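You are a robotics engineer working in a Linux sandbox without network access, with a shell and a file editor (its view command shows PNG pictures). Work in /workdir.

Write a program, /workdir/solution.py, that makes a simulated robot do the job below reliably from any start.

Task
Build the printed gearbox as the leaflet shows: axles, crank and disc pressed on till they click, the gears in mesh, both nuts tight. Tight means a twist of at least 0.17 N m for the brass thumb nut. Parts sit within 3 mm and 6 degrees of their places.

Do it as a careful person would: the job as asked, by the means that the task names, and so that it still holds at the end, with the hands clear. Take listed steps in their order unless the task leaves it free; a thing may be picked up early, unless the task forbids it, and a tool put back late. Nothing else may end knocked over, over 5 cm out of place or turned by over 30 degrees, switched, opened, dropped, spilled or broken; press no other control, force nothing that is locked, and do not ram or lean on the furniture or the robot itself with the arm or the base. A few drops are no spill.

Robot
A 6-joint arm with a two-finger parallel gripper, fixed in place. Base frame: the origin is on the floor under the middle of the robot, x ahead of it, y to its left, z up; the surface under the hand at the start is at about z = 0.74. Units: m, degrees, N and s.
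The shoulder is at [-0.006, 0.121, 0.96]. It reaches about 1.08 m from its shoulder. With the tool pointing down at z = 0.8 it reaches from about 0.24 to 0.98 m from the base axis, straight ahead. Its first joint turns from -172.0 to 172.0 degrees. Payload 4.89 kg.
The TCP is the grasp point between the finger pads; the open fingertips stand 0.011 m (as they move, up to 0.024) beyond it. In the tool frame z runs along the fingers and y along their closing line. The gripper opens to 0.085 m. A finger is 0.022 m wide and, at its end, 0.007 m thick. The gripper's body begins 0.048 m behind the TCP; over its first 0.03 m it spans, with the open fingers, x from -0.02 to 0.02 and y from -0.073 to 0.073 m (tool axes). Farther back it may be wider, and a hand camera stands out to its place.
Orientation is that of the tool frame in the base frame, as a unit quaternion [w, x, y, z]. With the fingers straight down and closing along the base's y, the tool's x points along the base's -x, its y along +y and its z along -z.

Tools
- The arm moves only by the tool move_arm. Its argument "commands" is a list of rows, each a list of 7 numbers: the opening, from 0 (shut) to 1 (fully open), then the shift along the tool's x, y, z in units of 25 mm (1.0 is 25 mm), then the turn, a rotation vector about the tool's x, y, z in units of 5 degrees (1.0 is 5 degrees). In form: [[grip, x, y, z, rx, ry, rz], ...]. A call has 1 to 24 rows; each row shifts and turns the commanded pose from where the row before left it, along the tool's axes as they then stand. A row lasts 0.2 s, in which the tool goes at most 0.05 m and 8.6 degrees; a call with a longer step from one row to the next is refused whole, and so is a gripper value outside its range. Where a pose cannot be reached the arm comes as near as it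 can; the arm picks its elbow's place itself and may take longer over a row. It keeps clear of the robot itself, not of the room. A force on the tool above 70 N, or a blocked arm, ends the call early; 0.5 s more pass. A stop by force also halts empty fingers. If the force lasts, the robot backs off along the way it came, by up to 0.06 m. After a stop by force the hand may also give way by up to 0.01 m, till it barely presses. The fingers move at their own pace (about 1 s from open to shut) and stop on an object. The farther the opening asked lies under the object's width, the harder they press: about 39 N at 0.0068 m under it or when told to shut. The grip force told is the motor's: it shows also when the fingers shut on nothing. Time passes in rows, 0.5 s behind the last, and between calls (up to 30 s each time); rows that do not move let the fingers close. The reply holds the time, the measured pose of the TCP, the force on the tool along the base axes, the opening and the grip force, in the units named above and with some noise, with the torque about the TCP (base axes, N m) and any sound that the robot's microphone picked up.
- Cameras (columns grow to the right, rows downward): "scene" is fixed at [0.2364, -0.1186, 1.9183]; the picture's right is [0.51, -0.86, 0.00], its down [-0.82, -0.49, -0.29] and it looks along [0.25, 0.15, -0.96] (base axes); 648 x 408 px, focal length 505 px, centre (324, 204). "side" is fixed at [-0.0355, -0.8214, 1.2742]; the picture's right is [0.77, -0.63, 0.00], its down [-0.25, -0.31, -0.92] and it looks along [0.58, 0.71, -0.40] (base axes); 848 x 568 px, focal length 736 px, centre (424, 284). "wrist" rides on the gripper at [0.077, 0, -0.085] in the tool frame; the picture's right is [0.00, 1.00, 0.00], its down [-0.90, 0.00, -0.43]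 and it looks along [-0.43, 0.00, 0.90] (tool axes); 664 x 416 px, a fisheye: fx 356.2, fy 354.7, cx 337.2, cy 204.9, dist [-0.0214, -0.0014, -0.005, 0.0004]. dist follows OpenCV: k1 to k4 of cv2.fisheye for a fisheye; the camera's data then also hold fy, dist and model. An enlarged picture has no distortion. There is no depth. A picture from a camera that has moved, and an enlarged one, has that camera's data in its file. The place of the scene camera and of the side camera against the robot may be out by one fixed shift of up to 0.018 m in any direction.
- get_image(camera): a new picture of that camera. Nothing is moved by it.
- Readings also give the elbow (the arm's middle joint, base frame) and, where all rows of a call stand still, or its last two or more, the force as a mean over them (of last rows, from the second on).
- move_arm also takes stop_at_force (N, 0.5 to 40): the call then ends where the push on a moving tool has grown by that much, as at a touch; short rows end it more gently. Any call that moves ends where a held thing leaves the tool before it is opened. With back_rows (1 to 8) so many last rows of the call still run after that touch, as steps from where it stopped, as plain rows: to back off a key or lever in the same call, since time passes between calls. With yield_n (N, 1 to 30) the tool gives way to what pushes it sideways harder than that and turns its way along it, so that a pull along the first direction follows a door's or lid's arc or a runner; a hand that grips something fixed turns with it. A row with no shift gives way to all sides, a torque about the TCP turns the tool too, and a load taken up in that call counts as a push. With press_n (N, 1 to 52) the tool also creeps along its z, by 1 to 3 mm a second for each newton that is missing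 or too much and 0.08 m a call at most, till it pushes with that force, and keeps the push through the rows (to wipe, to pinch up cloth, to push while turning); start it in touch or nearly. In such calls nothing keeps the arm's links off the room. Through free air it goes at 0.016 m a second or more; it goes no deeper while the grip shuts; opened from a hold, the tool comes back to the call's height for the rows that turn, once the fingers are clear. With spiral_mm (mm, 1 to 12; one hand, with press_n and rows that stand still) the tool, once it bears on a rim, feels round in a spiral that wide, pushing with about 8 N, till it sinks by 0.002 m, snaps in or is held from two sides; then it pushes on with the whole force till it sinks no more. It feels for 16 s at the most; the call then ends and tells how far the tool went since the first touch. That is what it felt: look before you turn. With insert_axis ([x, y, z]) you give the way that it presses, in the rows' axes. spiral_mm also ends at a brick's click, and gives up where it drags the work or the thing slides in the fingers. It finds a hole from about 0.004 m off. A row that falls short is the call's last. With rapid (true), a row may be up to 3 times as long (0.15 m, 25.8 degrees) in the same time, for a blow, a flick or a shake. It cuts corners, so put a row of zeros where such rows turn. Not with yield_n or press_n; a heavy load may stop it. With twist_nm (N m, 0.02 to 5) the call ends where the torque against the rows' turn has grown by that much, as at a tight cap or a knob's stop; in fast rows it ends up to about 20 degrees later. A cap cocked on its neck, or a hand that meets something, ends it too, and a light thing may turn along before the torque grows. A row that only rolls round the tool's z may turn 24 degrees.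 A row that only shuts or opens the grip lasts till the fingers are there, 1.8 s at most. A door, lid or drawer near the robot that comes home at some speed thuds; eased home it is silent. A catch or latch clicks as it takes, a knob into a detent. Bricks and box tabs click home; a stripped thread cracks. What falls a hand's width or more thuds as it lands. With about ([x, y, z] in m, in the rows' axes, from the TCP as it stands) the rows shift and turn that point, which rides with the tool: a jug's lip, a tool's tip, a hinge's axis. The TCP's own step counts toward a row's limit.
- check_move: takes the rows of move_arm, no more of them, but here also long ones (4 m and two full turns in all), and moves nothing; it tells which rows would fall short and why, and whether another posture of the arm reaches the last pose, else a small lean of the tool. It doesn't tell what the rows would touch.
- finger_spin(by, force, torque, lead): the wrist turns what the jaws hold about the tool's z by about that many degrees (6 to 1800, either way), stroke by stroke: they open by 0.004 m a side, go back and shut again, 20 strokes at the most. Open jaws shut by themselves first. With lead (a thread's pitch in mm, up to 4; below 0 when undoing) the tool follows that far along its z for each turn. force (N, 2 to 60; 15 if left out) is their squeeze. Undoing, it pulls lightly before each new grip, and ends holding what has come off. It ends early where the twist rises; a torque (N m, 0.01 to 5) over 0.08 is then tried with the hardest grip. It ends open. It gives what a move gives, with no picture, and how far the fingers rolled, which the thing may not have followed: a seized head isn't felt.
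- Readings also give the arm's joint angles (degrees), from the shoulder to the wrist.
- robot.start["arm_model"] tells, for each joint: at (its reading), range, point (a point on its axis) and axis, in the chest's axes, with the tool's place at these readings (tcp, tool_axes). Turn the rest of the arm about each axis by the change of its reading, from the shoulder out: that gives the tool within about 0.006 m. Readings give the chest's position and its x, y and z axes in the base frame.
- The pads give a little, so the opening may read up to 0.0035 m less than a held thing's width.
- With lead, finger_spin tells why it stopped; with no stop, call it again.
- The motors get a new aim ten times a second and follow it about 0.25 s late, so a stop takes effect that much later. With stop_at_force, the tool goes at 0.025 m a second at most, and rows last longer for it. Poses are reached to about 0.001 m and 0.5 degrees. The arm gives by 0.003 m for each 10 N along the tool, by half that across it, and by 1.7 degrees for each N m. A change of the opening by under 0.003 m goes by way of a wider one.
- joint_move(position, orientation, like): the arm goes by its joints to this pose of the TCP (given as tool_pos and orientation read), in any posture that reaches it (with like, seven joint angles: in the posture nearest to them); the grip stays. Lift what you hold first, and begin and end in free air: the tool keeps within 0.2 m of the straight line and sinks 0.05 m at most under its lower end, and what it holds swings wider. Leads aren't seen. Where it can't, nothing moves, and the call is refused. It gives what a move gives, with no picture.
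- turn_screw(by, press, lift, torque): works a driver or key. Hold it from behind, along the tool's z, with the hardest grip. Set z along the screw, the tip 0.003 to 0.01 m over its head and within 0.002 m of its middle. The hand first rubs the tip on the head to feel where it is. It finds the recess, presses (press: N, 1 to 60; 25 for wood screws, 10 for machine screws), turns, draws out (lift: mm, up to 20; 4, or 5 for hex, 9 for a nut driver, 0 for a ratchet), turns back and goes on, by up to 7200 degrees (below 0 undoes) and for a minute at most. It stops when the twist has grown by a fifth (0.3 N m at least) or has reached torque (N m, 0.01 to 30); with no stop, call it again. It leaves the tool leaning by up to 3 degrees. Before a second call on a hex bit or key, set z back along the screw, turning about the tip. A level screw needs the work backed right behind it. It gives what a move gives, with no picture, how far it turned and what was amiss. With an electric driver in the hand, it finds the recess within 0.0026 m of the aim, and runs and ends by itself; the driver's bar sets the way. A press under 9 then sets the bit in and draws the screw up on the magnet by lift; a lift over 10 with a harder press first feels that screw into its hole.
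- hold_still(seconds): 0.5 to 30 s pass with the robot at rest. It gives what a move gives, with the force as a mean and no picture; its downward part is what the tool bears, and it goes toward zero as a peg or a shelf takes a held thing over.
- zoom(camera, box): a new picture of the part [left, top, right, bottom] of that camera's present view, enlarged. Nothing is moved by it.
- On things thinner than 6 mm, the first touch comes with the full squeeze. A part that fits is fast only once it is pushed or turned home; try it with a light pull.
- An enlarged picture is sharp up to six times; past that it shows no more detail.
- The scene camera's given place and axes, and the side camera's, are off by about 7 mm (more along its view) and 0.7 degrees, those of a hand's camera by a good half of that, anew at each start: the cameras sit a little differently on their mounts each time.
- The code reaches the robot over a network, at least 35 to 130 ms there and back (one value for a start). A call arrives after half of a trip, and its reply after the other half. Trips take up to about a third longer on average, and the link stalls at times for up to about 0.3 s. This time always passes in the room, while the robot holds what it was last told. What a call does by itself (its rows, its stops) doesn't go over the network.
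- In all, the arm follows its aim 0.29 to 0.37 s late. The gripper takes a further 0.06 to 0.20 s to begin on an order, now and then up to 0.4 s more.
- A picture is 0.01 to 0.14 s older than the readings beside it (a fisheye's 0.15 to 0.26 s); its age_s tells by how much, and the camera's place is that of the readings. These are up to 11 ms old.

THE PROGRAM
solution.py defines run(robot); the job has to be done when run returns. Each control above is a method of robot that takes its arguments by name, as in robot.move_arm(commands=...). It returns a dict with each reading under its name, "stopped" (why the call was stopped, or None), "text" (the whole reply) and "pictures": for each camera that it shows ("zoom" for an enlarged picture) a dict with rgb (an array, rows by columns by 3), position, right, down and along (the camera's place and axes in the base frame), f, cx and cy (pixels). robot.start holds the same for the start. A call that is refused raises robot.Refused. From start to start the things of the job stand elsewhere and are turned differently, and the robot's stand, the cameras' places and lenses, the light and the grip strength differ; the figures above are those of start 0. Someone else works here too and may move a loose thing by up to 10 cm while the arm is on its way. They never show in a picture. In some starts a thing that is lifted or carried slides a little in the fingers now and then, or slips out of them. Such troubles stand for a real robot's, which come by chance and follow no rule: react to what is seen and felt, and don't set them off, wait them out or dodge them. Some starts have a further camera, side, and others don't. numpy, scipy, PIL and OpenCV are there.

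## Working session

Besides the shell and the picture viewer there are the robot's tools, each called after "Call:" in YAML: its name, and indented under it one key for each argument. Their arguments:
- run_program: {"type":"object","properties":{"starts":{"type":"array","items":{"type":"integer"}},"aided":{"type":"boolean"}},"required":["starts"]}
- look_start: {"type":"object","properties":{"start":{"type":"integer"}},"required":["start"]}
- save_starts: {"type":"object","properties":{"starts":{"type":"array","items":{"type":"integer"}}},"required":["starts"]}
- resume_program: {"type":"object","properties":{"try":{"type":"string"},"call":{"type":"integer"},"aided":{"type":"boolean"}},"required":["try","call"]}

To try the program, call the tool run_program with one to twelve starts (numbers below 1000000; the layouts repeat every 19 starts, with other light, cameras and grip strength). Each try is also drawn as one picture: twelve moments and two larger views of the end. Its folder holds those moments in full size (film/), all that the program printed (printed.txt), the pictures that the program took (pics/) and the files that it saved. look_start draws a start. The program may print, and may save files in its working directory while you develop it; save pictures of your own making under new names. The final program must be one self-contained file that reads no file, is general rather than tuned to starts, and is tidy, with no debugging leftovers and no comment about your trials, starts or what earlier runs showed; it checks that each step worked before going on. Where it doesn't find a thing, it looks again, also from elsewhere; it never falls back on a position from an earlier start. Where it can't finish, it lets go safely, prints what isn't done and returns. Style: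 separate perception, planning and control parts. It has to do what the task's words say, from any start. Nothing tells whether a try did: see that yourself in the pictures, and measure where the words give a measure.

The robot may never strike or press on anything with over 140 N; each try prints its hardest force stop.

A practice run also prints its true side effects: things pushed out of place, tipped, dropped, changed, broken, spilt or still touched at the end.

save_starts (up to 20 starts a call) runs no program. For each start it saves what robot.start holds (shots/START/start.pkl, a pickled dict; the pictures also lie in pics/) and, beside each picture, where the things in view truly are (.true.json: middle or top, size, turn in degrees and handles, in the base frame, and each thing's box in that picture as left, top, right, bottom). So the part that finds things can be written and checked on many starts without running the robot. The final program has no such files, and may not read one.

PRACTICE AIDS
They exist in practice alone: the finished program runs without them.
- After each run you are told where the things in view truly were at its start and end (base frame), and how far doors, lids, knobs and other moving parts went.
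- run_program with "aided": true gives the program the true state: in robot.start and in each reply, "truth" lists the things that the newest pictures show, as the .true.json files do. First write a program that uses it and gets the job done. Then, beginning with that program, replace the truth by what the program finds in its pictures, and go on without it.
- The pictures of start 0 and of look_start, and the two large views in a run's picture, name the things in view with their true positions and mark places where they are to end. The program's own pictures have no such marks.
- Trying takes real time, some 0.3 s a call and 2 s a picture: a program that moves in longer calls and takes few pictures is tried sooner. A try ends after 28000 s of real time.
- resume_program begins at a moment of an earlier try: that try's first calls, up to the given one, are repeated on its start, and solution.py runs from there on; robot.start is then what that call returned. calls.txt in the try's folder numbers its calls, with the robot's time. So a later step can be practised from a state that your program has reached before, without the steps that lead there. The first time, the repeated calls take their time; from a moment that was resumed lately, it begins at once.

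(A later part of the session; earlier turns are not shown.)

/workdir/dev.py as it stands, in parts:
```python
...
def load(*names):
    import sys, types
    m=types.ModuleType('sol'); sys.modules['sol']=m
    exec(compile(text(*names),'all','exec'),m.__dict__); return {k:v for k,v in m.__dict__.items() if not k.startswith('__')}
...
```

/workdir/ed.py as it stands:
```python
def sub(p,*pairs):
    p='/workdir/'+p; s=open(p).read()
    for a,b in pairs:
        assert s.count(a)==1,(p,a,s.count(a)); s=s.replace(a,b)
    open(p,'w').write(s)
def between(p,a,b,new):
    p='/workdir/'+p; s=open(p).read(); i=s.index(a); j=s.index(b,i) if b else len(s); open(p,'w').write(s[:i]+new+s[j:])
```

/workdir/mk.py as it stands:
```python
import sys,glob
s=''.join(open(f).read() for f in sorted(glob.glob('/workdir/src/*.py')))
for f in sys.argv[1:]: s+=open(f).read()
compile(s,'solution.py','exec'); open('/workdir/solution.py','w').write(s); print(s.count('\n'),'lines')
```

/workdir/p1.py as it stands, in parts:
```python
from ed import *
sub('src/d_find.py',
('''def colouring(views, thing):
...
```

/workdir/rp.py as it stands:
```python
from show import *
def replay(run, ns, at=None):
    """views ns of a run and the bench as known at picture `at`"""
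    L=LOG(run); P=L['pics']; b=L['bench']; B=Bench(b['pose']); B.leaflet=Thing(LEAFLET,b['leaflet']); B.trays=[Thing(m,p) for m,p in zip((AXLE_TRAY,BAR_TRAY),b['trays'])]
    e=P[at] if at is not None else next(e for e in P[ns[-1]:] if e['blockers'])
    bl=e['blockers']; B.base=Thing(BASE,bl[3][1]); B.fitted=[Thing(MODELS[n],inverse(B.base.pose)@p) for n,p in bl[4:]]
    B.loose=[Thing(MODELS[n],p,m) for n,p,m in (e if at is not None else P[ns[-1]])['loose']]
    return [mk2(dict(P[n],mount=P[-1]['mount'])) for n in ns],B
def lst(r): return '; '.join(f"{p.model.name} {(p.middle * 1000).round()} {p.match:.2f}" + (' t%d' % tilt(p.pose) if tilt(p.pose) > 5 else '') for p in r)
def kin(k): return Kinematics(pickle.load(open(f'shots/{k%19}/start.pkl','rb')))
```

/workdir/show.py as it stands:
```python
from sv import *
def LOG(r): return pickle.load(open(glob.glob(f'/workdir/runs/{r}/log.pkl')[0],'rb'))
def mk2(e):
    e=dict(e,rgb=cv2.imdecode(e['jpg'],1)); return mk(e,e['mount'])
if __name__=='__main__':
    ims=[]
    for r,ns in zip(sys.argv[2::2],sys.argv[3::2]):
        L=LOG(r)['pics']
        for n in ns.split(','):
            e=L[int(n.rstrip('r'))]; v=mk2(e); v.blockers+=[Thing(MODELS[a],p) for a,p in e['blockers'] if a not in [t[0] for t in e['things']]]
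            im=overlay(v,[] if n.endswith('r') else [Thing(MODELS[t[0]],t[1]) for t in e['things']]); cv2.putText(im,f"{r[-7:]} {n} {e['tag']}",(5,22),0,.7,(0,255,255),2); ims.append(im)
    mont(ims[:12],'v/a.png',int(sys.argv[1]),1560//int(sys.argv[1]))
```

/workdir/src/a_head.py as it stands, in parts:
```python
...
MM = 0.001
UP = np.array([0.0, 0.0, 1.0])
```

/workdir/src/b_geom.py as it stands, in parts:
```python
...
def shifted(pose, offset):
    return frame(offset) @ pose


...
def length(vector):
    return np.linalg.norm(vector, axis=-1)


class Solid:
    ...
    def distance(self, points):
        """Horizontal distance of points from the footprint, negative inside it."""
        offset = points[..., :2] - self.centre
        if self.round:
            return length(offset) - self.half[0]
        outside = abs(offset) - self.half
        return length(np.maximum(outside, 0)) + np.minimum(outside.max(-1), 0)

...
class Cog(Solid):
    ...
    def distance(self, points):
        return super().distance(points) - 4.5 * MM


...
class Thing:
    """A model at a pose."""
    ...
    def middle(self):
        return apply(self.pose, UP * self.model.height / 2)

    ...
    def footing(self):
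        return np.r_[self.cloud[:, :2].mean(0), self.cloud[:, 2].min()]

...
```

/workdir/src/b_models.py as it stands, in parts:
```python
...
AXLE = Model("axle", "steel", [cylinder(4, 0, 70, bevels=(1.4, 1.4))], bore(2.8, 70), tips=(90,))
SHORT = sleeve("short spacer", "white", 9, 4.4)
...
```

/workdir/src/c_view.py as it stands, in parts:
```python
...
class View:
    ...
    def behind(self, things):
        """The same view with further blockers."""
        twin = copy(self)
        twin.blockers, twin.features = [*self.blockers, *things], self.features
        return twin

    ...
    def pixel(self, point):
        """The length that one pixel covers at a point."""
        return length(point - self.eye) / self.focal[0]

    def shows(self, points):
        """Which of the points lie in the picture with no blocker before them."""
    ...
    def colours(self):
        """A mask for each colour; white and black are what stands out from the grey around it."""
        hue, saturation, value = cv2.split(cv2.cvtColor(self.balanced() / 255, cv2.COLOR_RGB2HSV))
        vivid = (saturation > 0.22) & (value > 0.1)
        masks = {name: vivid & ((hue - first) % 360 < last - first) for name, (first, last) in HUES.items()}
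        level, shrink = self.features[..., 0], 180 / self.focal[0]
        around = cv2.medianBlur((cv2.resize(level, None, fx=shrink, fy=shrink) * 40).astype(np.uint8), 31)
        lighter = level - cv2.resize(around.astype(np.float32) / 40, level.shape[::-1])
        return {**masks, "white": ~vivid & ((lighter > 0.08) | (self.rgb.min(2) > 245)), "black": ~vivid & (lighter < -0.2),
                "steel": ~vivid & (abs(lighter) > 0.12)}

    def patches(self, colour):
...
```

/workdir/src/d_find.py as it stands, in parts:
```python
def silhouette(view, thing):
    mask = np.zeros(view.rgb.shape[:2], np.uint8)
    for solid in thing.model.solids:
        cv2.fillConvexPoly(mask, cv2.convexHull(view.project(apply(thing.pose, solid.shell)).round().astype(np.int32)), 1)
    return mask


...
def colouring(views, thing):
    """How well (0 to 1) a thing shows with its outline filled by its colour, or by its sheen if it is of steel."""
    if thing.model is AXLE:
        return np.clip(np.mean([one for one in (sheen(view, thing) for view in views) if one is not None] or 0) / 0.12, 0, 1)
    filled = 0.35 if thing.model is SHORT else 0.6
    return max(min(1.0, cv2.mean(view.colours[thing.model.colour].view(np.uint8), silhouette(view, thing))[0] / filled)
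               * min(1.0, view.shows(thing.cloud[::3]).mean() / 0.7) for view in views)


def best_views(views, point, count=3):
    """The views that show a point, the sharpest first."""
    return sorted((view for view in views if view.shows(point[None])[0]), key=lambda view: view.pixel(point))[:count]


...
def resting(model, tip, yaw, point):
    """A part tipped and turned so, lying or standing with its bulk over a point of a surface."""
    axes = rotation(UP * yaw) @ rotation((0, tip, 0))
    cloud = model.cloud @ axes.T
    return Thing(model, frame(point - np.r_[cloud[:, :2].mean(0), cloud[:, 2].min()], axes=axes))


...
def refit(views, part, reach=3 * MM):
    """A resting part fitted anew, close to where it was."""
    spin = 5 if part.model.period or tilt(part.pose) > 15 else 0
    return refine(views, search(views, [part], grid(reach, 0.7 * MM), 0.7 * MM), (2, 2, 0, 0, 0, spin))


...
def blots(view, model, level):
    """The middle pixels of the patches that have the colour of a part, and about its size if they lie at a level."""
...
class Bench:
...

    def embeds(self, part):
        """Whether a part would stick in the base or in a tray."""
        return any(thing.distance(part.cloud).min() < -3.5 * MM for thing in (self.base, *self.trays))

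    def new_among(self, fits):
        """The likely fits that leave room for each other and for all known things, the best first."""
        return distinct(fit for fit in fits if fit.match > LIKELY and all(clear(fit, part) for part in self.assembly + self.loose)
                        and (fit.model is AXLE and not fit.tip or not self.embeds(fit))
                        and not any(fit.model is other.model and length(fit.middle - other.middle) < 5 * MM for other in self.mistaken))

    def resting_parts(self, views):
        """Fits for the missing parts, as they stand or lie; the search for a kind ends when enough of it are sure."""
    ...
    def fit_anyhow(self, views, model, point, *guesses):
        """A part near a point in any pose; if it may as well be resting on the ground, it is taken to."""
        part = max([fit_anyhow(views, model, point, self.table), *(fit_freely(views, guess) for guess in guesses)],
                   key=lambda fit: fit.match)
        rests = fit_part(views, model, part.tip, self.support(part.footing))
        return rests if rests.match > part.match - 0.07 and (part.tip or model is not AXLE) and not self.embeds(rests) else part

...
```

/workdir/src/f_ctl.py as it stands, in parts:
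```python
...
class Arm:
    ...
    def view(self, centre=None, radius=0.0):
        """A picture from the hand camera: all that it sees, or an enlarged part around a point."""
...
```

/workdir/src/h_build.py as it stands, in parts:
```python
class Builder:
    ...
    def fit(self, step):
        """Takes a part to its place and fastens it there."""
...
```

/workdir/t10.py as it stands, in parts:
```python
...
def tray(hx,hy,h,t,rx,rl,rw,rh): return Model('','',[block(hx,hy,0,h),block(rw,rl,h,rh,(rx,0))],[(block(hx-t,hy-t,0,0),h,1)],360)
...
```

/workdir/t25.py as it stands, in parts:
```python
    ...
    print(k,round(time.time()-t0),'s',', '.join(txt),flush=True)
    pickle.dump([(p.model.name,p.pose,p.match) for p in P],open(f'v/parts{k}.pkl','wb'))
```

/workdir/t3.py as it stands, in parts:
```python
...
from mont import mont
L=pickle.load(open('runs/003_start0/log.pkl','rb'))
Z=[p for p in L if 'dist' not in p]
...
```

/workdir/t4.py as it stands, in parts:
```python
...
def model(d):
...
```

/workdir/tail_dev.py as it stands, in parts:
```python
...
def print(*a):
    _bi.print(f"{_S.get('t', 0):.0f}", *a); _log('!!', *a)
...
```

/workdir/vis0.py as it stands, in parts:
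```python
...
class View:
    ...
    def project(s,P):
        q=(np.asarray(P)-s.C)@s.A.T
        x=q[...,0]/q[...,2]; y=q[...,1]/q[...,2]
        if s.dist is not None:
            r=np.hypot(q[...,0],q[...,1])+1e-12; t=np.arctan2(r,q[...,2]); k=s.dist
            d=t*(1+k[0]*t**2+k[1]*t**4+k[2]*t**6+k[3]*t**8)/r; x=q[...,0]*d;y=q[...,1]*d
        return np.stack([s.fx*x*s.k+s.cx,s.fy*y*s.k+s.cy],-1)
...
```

```bash
cd /workdir
grep -E '!!|resting|stray|ABSENT|fit short|anyhow|refit short| base True' runs/017_start20/trace.txt | grep -v ' base True' | cut -c1-700 | tr -s ' ' | head -60
```

```text
 64.8 resting 99s pillar [838. 602. 762.] 0.95; bridge bar [ 778. -135. 761.] 0.94; thumb nut [826. 205. 745.] 0.92; long spacer [902. 463. 753.] 0.91; short spacer [756. 275. 744.] 0.89; disc [484. 56. 751.] 0.88; medium spacer [643. 639. 748.] 0.88; pillar [604. 522. 768.] 0.88; axle [765. 425. 780.] 0.83; thumb nut [753. 634. 745.] 0.83; crank [ 517. -146. 759.] 0.82; axle [765. 485. 780.] 0.80; axle [766. 544. 780.] 0.78; axle [765. 364. 780.] 0.78; medium spacer [793. 284. 748.] 0.78 t90; pinion [658. -39. 778.] 0.69; output gear [ 699. -194. 765.] 0.68; green gear [481. -20. 748.] 0.63; blue gear [ 926. -164. 748.] 0.55; short spacer [948. 411. 748.] 0.52 t90; short spacer [671.
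 206.6 refit short spacer [949.9 415.5 748.1] yaw -97.5 tilt 90.0 m 0.38 moved [1.5 0.4 0. ]
 240.9 fit short spacer [756.5 274.8 739.1] yaw 0.0 tilt 0.0 m 0.89
 246.6 refit short spacer [756.5 274.7 739.1] yaw 0.0 tilt 0.0 m 0.86 moved [ 0. -0.1 0. ]
 693.3 refit short spacer [951.7 415.2 748.1] yaw -97.8 tilt 90.0 m 0.15 moved [3.2 0.1 0. ]
 693.3 ABSENT [[948.0, 411.0, 748.0]] ['pillar', 'short spacer']
 702.2 resting 10s short spacer [867. 273. 748.] 0.43 t90; short spacer [644. 197. 744.] 0.41
 715.4 fit short spacer [874. 271. 748.1] yaw -2.0 tilt 90.0 m 0.05
 719.1 fit short spacer [648.6 193.4 739.1] yaw 0.0 tilt 0.0 m 0.01
 719.1 stray 21s short spacer [893. 289. 799.] 0.49 t53; short spacer [867. 298. 748.] 0.40 t90
 753.8 fit short spacer [884.9 275.1 748.1] yaw 0.0 tilt 90.0 m 0.00
 753.8 anyhow 4s short spacer [889.7 287.6 799.3] yaw 82.9 tilt 69.2 m 0.56
 790.2 refit short spacer [890.3 287.8 799.3] yaw 82.2 tilt 69.2 m 0.38 moved [0.6 0.2 0. ]
 832.1 refit short spacer [890.2 287.9 799.3] yaw 85.7 tilt 69.2 m 0.36 moved [0.5 0.3 0. ]
 875.4 fit short spacer [884.7 275. 748.1] yaw 0.0 tilt 90.0 m 0.00
 875.4 anyhow 4s short spacer [889.5 287.6 799.6] yaw -196.9 tilt 70.3 m 0.53
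 886.3 refit short spacer [900. 285.3 802.7] yaw -13.9 tilt 109.7 m 0.23 moved [ 2.1 -1.2 0. ]
 886.3 !! the short spacer at x = 19 mm: it is no longer where it was
 902.8 fit short spacer [884.7 274.7 748.1] yaw 0.0 tilt 90.0 m 0.00
 902.8 anyhow 5s short spacer [889.5 287.3 799.2] yaw -232.3 tilt 70.2 m 0.53
 916.0 refit short spacer [890.3 286.4 799.2] yaw -234.5 tilt 70.2 m 0.39 moved [ 0.9 -0.8 0. ]
 919.6 !! the short spacer at x = 19 mm: the fingers did not shut on it as they should
 935.5 resting 17s short spacer [636. 95. 748.] 0.69 t90; short spacer [649. 118. 770.] 0.63 t90; short spacer [699. 620. 748.] 0.45 t90
 957.2 fit short spacer [642.1 101. 748.1] yaw 73.3 tilt 90.0 m 0.02
 968.9 fit short spacer [648. 117.8 748.1] yaw 73.8 tilt 90.0 m 0.11
 968.9 anyhow 5s short spacer [637.1 115. 742.8] yaw -150.1 tilt 72.9 m 0.28
 978.9 fit short spacer [698.8 601.7 748.1] yaw -265.8 tilt 90.0 m 0.00
 978.9 stray 30s 
 1020.3 resting 21s short spacer [617. 60. 748.] 0.58 t90; short spacer [808. 395. 748.] 0.48 t90; short spacer [809. 413. 754.] 0.44 t90; short spacer [865. 34. 748.] 0.41 t90
 1045.3 fit short spacer [614.3 69.3 748.1] yaw -49.6 tilt 90.0 m 0.00
 1050.0 fit short spacer [802.6 407.7 748.1] yaw -1.3 tilt 90.0 m 0.06
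 1060.8 fit short spacer [803.5 429.5 754.1] yaw 3.7 tilt 90.0 m 0.08
 1060.8 anyhow 5s short spacer [803.5 429.5 754.1] yaw 3.7 tilt 90.0 m 0.08
 1069.6 fit short spacer [868.8 38.9 748.1] yaw -1.0 tilt 90.0 m 0.08
 1069.6 stray 52s short spacer [851. 381. 837.] 0.42 t68
 1113.9 fit short spacer [877.6 400.9 748.1] yaw -2.2 tilt 90.0 m 0.10
 1113.9 anyhow 7s short spacer [886.5 395.3 756.8] yaw -187.2 tilt 86.7 m 0.18
 1149.1 resting 66s short spacer [521. 154. 770.] 0.50 t90
 1183.5 fit short spacer [516.3 158.9 770.1] yaw -95.9 tilt 90.0 m 0.39
 1187.1 fit short spacer [518.7 157.9 770.1] yaw -100.1 tilt 90.0 m 0.28
 1192.6 fit short spacer [519. 158.5 770.1] yaw -99.7 tilt 90.0 m 0.21
 1192.6 fit short spacer [518.9 158.4 770.1] yaw -97.7 tilt 90.0 m 0.22
 1192.6 anyhow 4s short spacer [522. 157.5 770.2] yaw -103.2 tilt 75.9 m 0.35
 1192.6 stray 32s 
 1249.8 resting 54s short spacer [515. 151. 770.] 0.48 t90; short spacer [ 590. -176. 754.] 0.43 t90
 1284.6 fit short spacer [516.4 158.6 770.1] yaw -97.7 tilt 90.0 m 0.45
 1288.2 fit short spacer [520.3 155. 770.1] yaw -99.2 tilt 90.0 m 0.29
 1293.8 fit short spacer [520. 158.1 770.1] yaw -98.8 tilt 90.0 m 0.22
 1293.8 fit short spacer [526.1 160.7 770.1] yaw 51.0 tilt 90.0 m 0.10
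 1293.8 anyhow 6s short spacer [521.5 158.8 757.2] yaw -111.3 tilt 82.3 m 0.33
 1303.8 fit short spacer [ 576.3 -172.3 754.1] yaw -0.5 tilt 90.0 m 0.00
 1303.8 stray 35s short spacer [479. 49. 773.] 0.43 t78
 1345.4 fit short spacer [469.9 53.6 739.1] yaw 0.0 tilt 0.0 m 0.02
 1345.4 anyhow 4s short spacer [466.6 55.1 780.5] yaw -233.6 tilt 26.3 m 0.23
 1377.2 resting 50s short spacer [476. 168. 770.] 0.59 t90; short spacer [626. 129. 770.] 0.47 t90; short spacer [536. 143. 770.] 0.47 t90; short spacer [686. 181. 770.] 0.43 t90; short spacer [867. 129. 748.] 0.41 t90; short spacer [874. 318. 748.] 0.40 t90
 1411.8 fit short spacer [473.7 160.5 770.1] yaw 76.4 tilt 90.0 m 0.37
 1415.3 fit short spacer [479. 168.1 770.1] yaw -100.0 tilt 90.0 m 0.24
 1420.7 fit short spacer [479.2 168.3 770.1] yaw -101.6 tilt 90.0 m 0.27
 1420.7 fit short spacer [476.2 159.1 770.1] yaw 67.6 tilt 90.0 m 0.26
 1420.7 anyhow 4s short spacer [476.2 159.1 770.1] yaw 67.6 tilt 90.0 m 0.26
```

```bash
cd /workdir; cat > t57.py <<'EOF'
from rp import *
L=LOG('017_start20'); P=L['pics']; p=np.array([.475,.469,.744]); ims=[]
for e in P:
    if e['dist'] is None: continue
    v=mk2(dict(e,mount=P[-1]['mount']))
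    if v.shows(p[None])[0] and length(v.eye-p)<.5:
        x,y=v.project(p).astype(int)
        c=lambda im: cv2.resize(cv2.copyMakeBorder(im,40,40,40,40,0)[y:y+80,x:x+80],(200,200),interpolation=cv2.INTER_NEAREST)
        m=np.dstack([v.colours['white'],v.colours['black']*0,v.colours['black']]).astype(np.uint8)*255
        a=c(np.ascontiguousarray(v.rgb[...,::-1])); cv2.putText(a,f"{e['n']} {length(v.eye-p):.2f}",(3,15),0,.5,(0,0,255),1)
        ims.append(np.vstack([a,c(m)]))
        t=resting(SHORT,0,0,np.array([.475,.469,.7391])); f=refit([v],t)
        print(e['n'],e['tag'],'%.2f'%length(v.eye-p),'agree %.2f'%f.match,'col %.2f'%colouring([v],f),'blots',sum(length(b-(x,y))<12 for b in blots(v,SHORT,.744)))
ims=ims[:16]+[ims[0]*0]*(16-len(ims[:16]))
cv2.imwrite('v/a.png',np.vstack([np.hstack(ims[:8]),np.hstack(ims[8:])]))
EOF
python t57.py
```

```text
0 scan<survey 0.39 agree 0.79 col 0.18 blots 3
54 revisit<choose 0.45 agree 0.79 col 0.00 blots 2
165 scan<survey 0.39 agree 0.76 col 0.04 blots 3
177 scan<survey 0.37 agree 0.77 col 0.15 blots 3
178 scan<survey 0.37 agree 0.84 col 0.00 blots 2
193 scan<survey 0.39 agree 0.70 col 0.00 blots 2
194 scan<survey 0.39 agree 0.87 col 0.00 blots 2
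```

View /workdir/v/a.png

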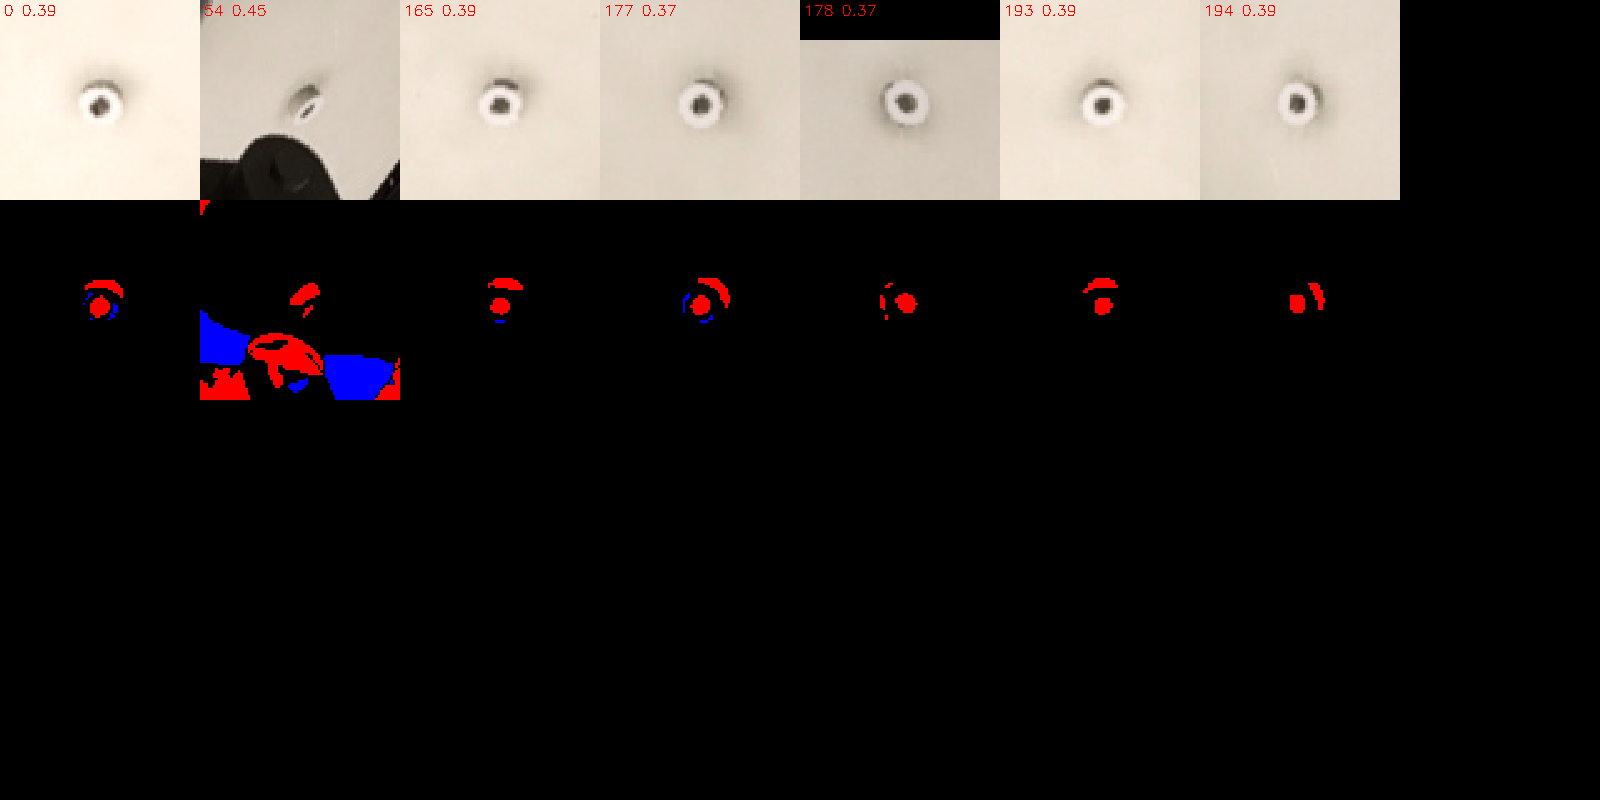

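```bash
cd /workdir; ls v/parts*.pkl | wc -l; cat > t58.py <<'EOF'
from rp import *
import collections
res=collections.defaultdict(list)
for d in sorted(glob.glob('runs/01[4-7]_*')):
    r=os.path.basename(d); k=int(r.split('start')[1])%19
    if not os.path.exists(d+'/log.pkl'): continue
    views,B=replay(r,list(range(9)))
    views=[v.behind(B.fixed) for v in views]
    for n,p,m in pickle.load(open(f'v/parts{k}.pkl','rb')):
        if m<.45 or n=='axle': continue
        t=Thing(MODELS[n],shifted(p,UP*0)); near=best_views(views,t.middle)
        if not near: res[n].append((0,0,0,r)); continue
        f=refit(near,t); c=colouring(near,f)
        nb=sum(any(length(b-v.project(f.middle))<f.model.radius/v.pixel(f.middle)+4 for b in blots(v,f.model,f.middle[2])) for v in near)
        res[n].append((round(f.match,2),round(float(c),2),nb,r))
pickle.dump(dict(res),open('v/margins.pkl','wb'))
for n,L in res.items():
    print(n,len(L),'agree',np.percentile([a for a,*_ in L],[0,10,50]).round(2),'lowest colour',[(a,c,nb,r[1:].replace('_start','/')) for a,c,nb,r in sorted(L,key=lambda x:x[1])[:4] if c<.95],'noblot',[r for a,c,nb,r in L if nb==0])
EOF
timeout 570 python t58.py
```

```text
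19Traceback (most recent call last):
  File "/workdir/t58.py", line 7, in <module>
    views,B=replay(r,list(range(9)))
            ~~~~~~^^^^^^^^^^^^^^^^^^
  File "/workdir/rp.py", line 7, in replay
    B.loose=[Thing(MODELS[n],p,m) for n,p,m in (e if at is not None else P[ns[-1]])['loose']]
                                               ~~~~~~~~~~~~~~~~~~~~~~~~~~~~~~~~~~~~^^^^^^^^^
KeyError: 'loose'
```

```bash
cd /workdir; sed -i "s/P\[ns\[-1\]\])\['loose'\]\]/P[ns[-1]]).get('loose',[])]/" rp.py; timeout 570 python t58.py
```

```text
disc 32 agree [0.83 0.87 0.93] lowest colour [] noblot []
bridge bar 32 agree [0.74 0.88 0.94] lowest colour [] noblot []
thumb nut 64 agree [0.69 0.8  0.88] lowest colour [(np.float64(0.85), 0.92, 2, '14/8'), (np.float64(0.93), 0.92, 3, '17/27')] noblot []
short spacer 64 agree [0.65 0.76 0.85] lowest colour [(np.float64(0.74), 0.18, 3, '17/20'), (np.float64(0.82), 0.94, 2, '16/0'), (np.float64(0.8), 0.94, 2, '17/27')] noblot []
long spacer 32 agree [0.79 0.83 0.89] lowest colour [] noblot []
pillar 64 agree [0.66 0.79 0.9 ] lowest colour [] noblot []
medium spacer 64 agree [0.75 0.82 0.91] lowest colour [] noblot []
crank 32 agree [0.73 0.77 0.82] lowest colour [] noblot []
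pinion 32 agree [0.57 0.62 0.68] lowest colour [] noblot []
green gear 32 agree [0.52 0.55 0.6 ] lowest colour [] noblot []
blue gear 32 agree [0.46 0.51 0.57] lowest colour [] noblot []
output gear 32 agree [0.52 0.55 0.64] lowest colour [] noblot []
```

```bash
cd /workdir; cat > p5.py <<'EOF'
from ed import *
sub('src/c_view.py',
('''        return {**masks, "white": ~vivid & ((lighter > 0.08) | (self.rgb.min(2) > 245)), "black": ~vivid & (lighter < -0.2),
                "steel": ~vivid & (abs(lighter) > 0.12)}
''','''        plain = {"white": (lighter > 0.08) | (self.rgb.min(2) > 245), "pale": lighter > -0.04, "black": lighter < -0.2,
                 "steel": abs(lighter) > 0.12}
        return {**masks, **{name: mask & ~vivid for name, mask in plain.items()}}
'''),
('''"""A mask for each colour; white and black are what stands out from the grey around it."""''',
 '''"""A mask for each colour; what has no hue is told by how it stands out from the grey around it."""'''))
between('src/d_find.py','''    filled = 0.35 if thing.model is SHORT''','''def best_views''','''    weights = {"white": 1.5, "pale": 1.5} if thing.model is SHORT else {thing.model.colour: 1.67}
    return max(min(1.0, sum(cv2.mean(view.colours[colour].view(np.uint8), silhouette(view, thing))[0] * weight
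                            for colour, weight in weights.items()))
               * min(1.0, view.shows(thing.cloud[::3]).mean() / 0.7) for view in views)


''')
sub('src/d_find.py',
('''    def embeds(self, part):
        """Whether a part would stick in the base or in a tray."""
        return any(thing.distance(part.cloud).min() < -3.5 * MM for thing in (self.base, *self.trays))
''','''    def can_stay(self, part):
        """Whether a part would bear on something, without sticking in the leaflet, the base or a tray."""
        cloud = part.cloud
        fixtures = min(thing.distance(cloud).min() for thing in (self.base, *self.trays))
        borne = min(fixtures, part.footing[2] - self.table, *(other.distance(cloud).min() for other in self.assembly + self.loose))
        return fixtures > -3.5 * MM and borne < 6 * MM and self.leaflet.distance(part.middle)[0] > 4 * MM
'''),
('''(fit.model is AXLE and not fit.tip or not self.embeds(fit))''','''(fit.model is AXLE and not fit.tip or self.can_stay(fit))'''),
('''and not self.embeds(rests) else part''','''and self.can_stay(rests) else part'''))
EOF
python p5.py; python mk.py tail_dev.py; cat > t59.py <<'EOF'
from rp import *
import time
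for r in sys.argv[1:]:
    k=int(r.split('start')[1])%19
    views,B=replay(r,list(range(9))); B.loose=[]
    t=time.time(); R=B.resting_parts(views); T=[Thing(MODELS[n],p) for n,p,m in pickle.load(open(f'v/parts{k}.pkl','rb')) if m>.45]
    ok=[f for f in R if any(t.model is f.model and length(t.middle-f.middle)<.004 for t in T)]
    print(r,len(ok),'of',len(T),'| shorts',lst([f for f in ok if f.model is SHORT]),'| false',lst([f for f in R if f not in ok]),'%.0fs'%(time.time()-t),flush=True)
EOF
(timeout 560 python t59.py 017_start20 017_start27 016_start0 017_start36 017_start37 015_start16 015_start12 > /tmp/s0.txt 2>&1 &); timeout 560 python t59.py 017_start21 017_start22 017_start26 017_start28 016_start17 015_start5 015_start14 > /tmp/s1.txt 2>&1; sleep 15; cat /tmp/s0.txt /tmp/s1.txt
```

```text
2177 lines
017_start20 20 of 20 | shorts short spacer [756. 275. 744.] 0.90; short spacer [475. 469. 744.] 0.61 | false short spacer [671. 109. 770.] 0.46 t90; short spacer [808. 488. 754.] 0.45 t90; short spacer [526. 157. 766.] 0.43; bridge bar [ 781. -130.  749.] 0.41; short spacer [807. 431. 754.] 0.41 t90 41s
017_start27 20 of 20 | shorts short spacer [570. 208. 744.] 0.83; short spacer [841. 386. 750.] 0.79 | false axle [518. 611. 743.] 0.51 t90; axle [831. 327. 749.] 0.42 t90 37s
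016_start0 20 of 20 | shorts short spacer [525. 104. 744.] 0.90; short spacer [368. 183. 744.] 0.82 | false  12s
017_start36 20 of 20 | shorts short spacer [867. 324. 744.] 0.91; short spacer [724. 265. 750.] 0.77 | false  11s
017_start37 20 of 20 | shorts short spacer [535. 155. 743.] 0.91; short spacer [662. 330. 749.] 0.79 | false  13s
015_start16 20 of 20 | shorts short spacer [367. 333. 743.] 0.86; short spacer [878. 308. 743.] 0.83 | false  16s
015_start12 20 of 20 | shorts short spacer [660. 597. 744.] 0.79; short spacer [740. 579. 744.] 0.73 | false  13s
017_start21 19 of 20 | shorts short spacer [543. 425. 743.] 0.77 | false short spacer [638. 315. 754.] 0.66 t90; short spacer [584. 293. 754.] 0.61 t90; short spacer [ 778. -380.  754.] 0.53 t90; short spacer [776. 308. 754.] 0.51 t90; short spacer [294. 121. 748.] 0.50 t90; short spacer [294. 142. 748.] 0.50 t90; short spacer [302. 669. 748.] 0.49 t90; short spacer [294. 268. 748.] 0.47 t90; short spacer [583. 423. 754.] 0.47 t90; short spacer [582. 354. 754.] 0.44 t90; short spacer [803. 391. 754.] 0.42 t90; pillar [877. -99. 748.] 0.42 t90; short spacer [802. 323. 754.] 0.41 t90; short spacer [799. 251. 754.] 0.40 t90 64s
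017_start22 20 of 20 | shorts short spacer [464. 133. 744.] 0.86; short spacer [619. 506. 744.] 0.83 | false  13s
017_start26 20 of 20 | shorts short spacer [741. 127. 744.] 0.89; short spacer [600. 401. 750.] 0.79 | false  13s
017_start28 20 of 20 | shorts short spacer [442. 492. 744.] 0.85; short spacer [598. 375. 750.] 0.75 | false pinion [ 308. -551.  752.] 0.57 t96 14s
016_start17 20 of 20 | shorts short spacer [725. 266. 750.] 0.88; short spacer [868. 325. 744.] 0.86 | false  14s
015_start5 20 of 20 | shorts short spacer [ 967. -392.  743.] 0.86; short spacer [ 824. -348.  749.] 0.85 | false  9s
015_start14 20 of 20 | shorts short spacer [584. 408. 750.] 0.87; short spacer [721. 417. 750.] 0.84 | false  12s
```

```bash
cd /workdir; ls; cat t59.py
```

```text
cal005.pkl
cal010.pkl
cfg.py
dev.py
e1.py
e2.py
ed.py
fix010.pkl
lib0.py
mk.py
mkx.py
mont.py
p1.py
p2.py
p3.py
p4.py
p5.py
pics
rp.py
runs
shots
show.py
solution.py
src
src_014
src_016
start0
sv.py
t1.py
t10.py
t11.py
t12.py
t13.py
t14.py
t15.py
t16.py
t2.py
t20.py
t21.py
t22.py
t23.py
t24.py
t25.py
t26.py
t27.py
t3.py
t30.py
t31.py
t32.py
t33.py
t34.py
t35.py
t4.py
t40.py
t41.py
t42.py
t43.py
t44.py
t45.py
t46.py
t47.py
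t5.py
t50.py
t51.py
t52.py
t53.py
t54.py
t55.py
t56.py
t57.py
t58.py
t59.py
t6.py
t7.py
t8.py
t9.py
tail_dev.py
tail_drop.py
tr.sh
trace.txt
v
vis0.py
x1.py
x1run.py
x2run.py
x3run.py
x4run.py
x5run.py
from rp import *
import time
for r in sys.argv[1:]:
    k=int(r.split('start')[1])%19
    views,B=replay(r,list(range(9))); B.loose=[]
    t=time.time(); R=B.resting_parts(views); T=[Thing(MODELS[n],p) for n,p,m in pickle.load(open(f'v/parts{k}.pkl','rb')) if m>.45]
    ok=[f for f in R if any(t.model is f.model and length(t.middle-f.middle)<.004 for t in T)]
    print(r,len(ok),'of',len(T),'| shorts',lst([f for f in ok if f.model is SHORT]),'| false',lst([f for f in R if f not in ok]),'%.0fs'%(time.time()-t),flush=True)
```

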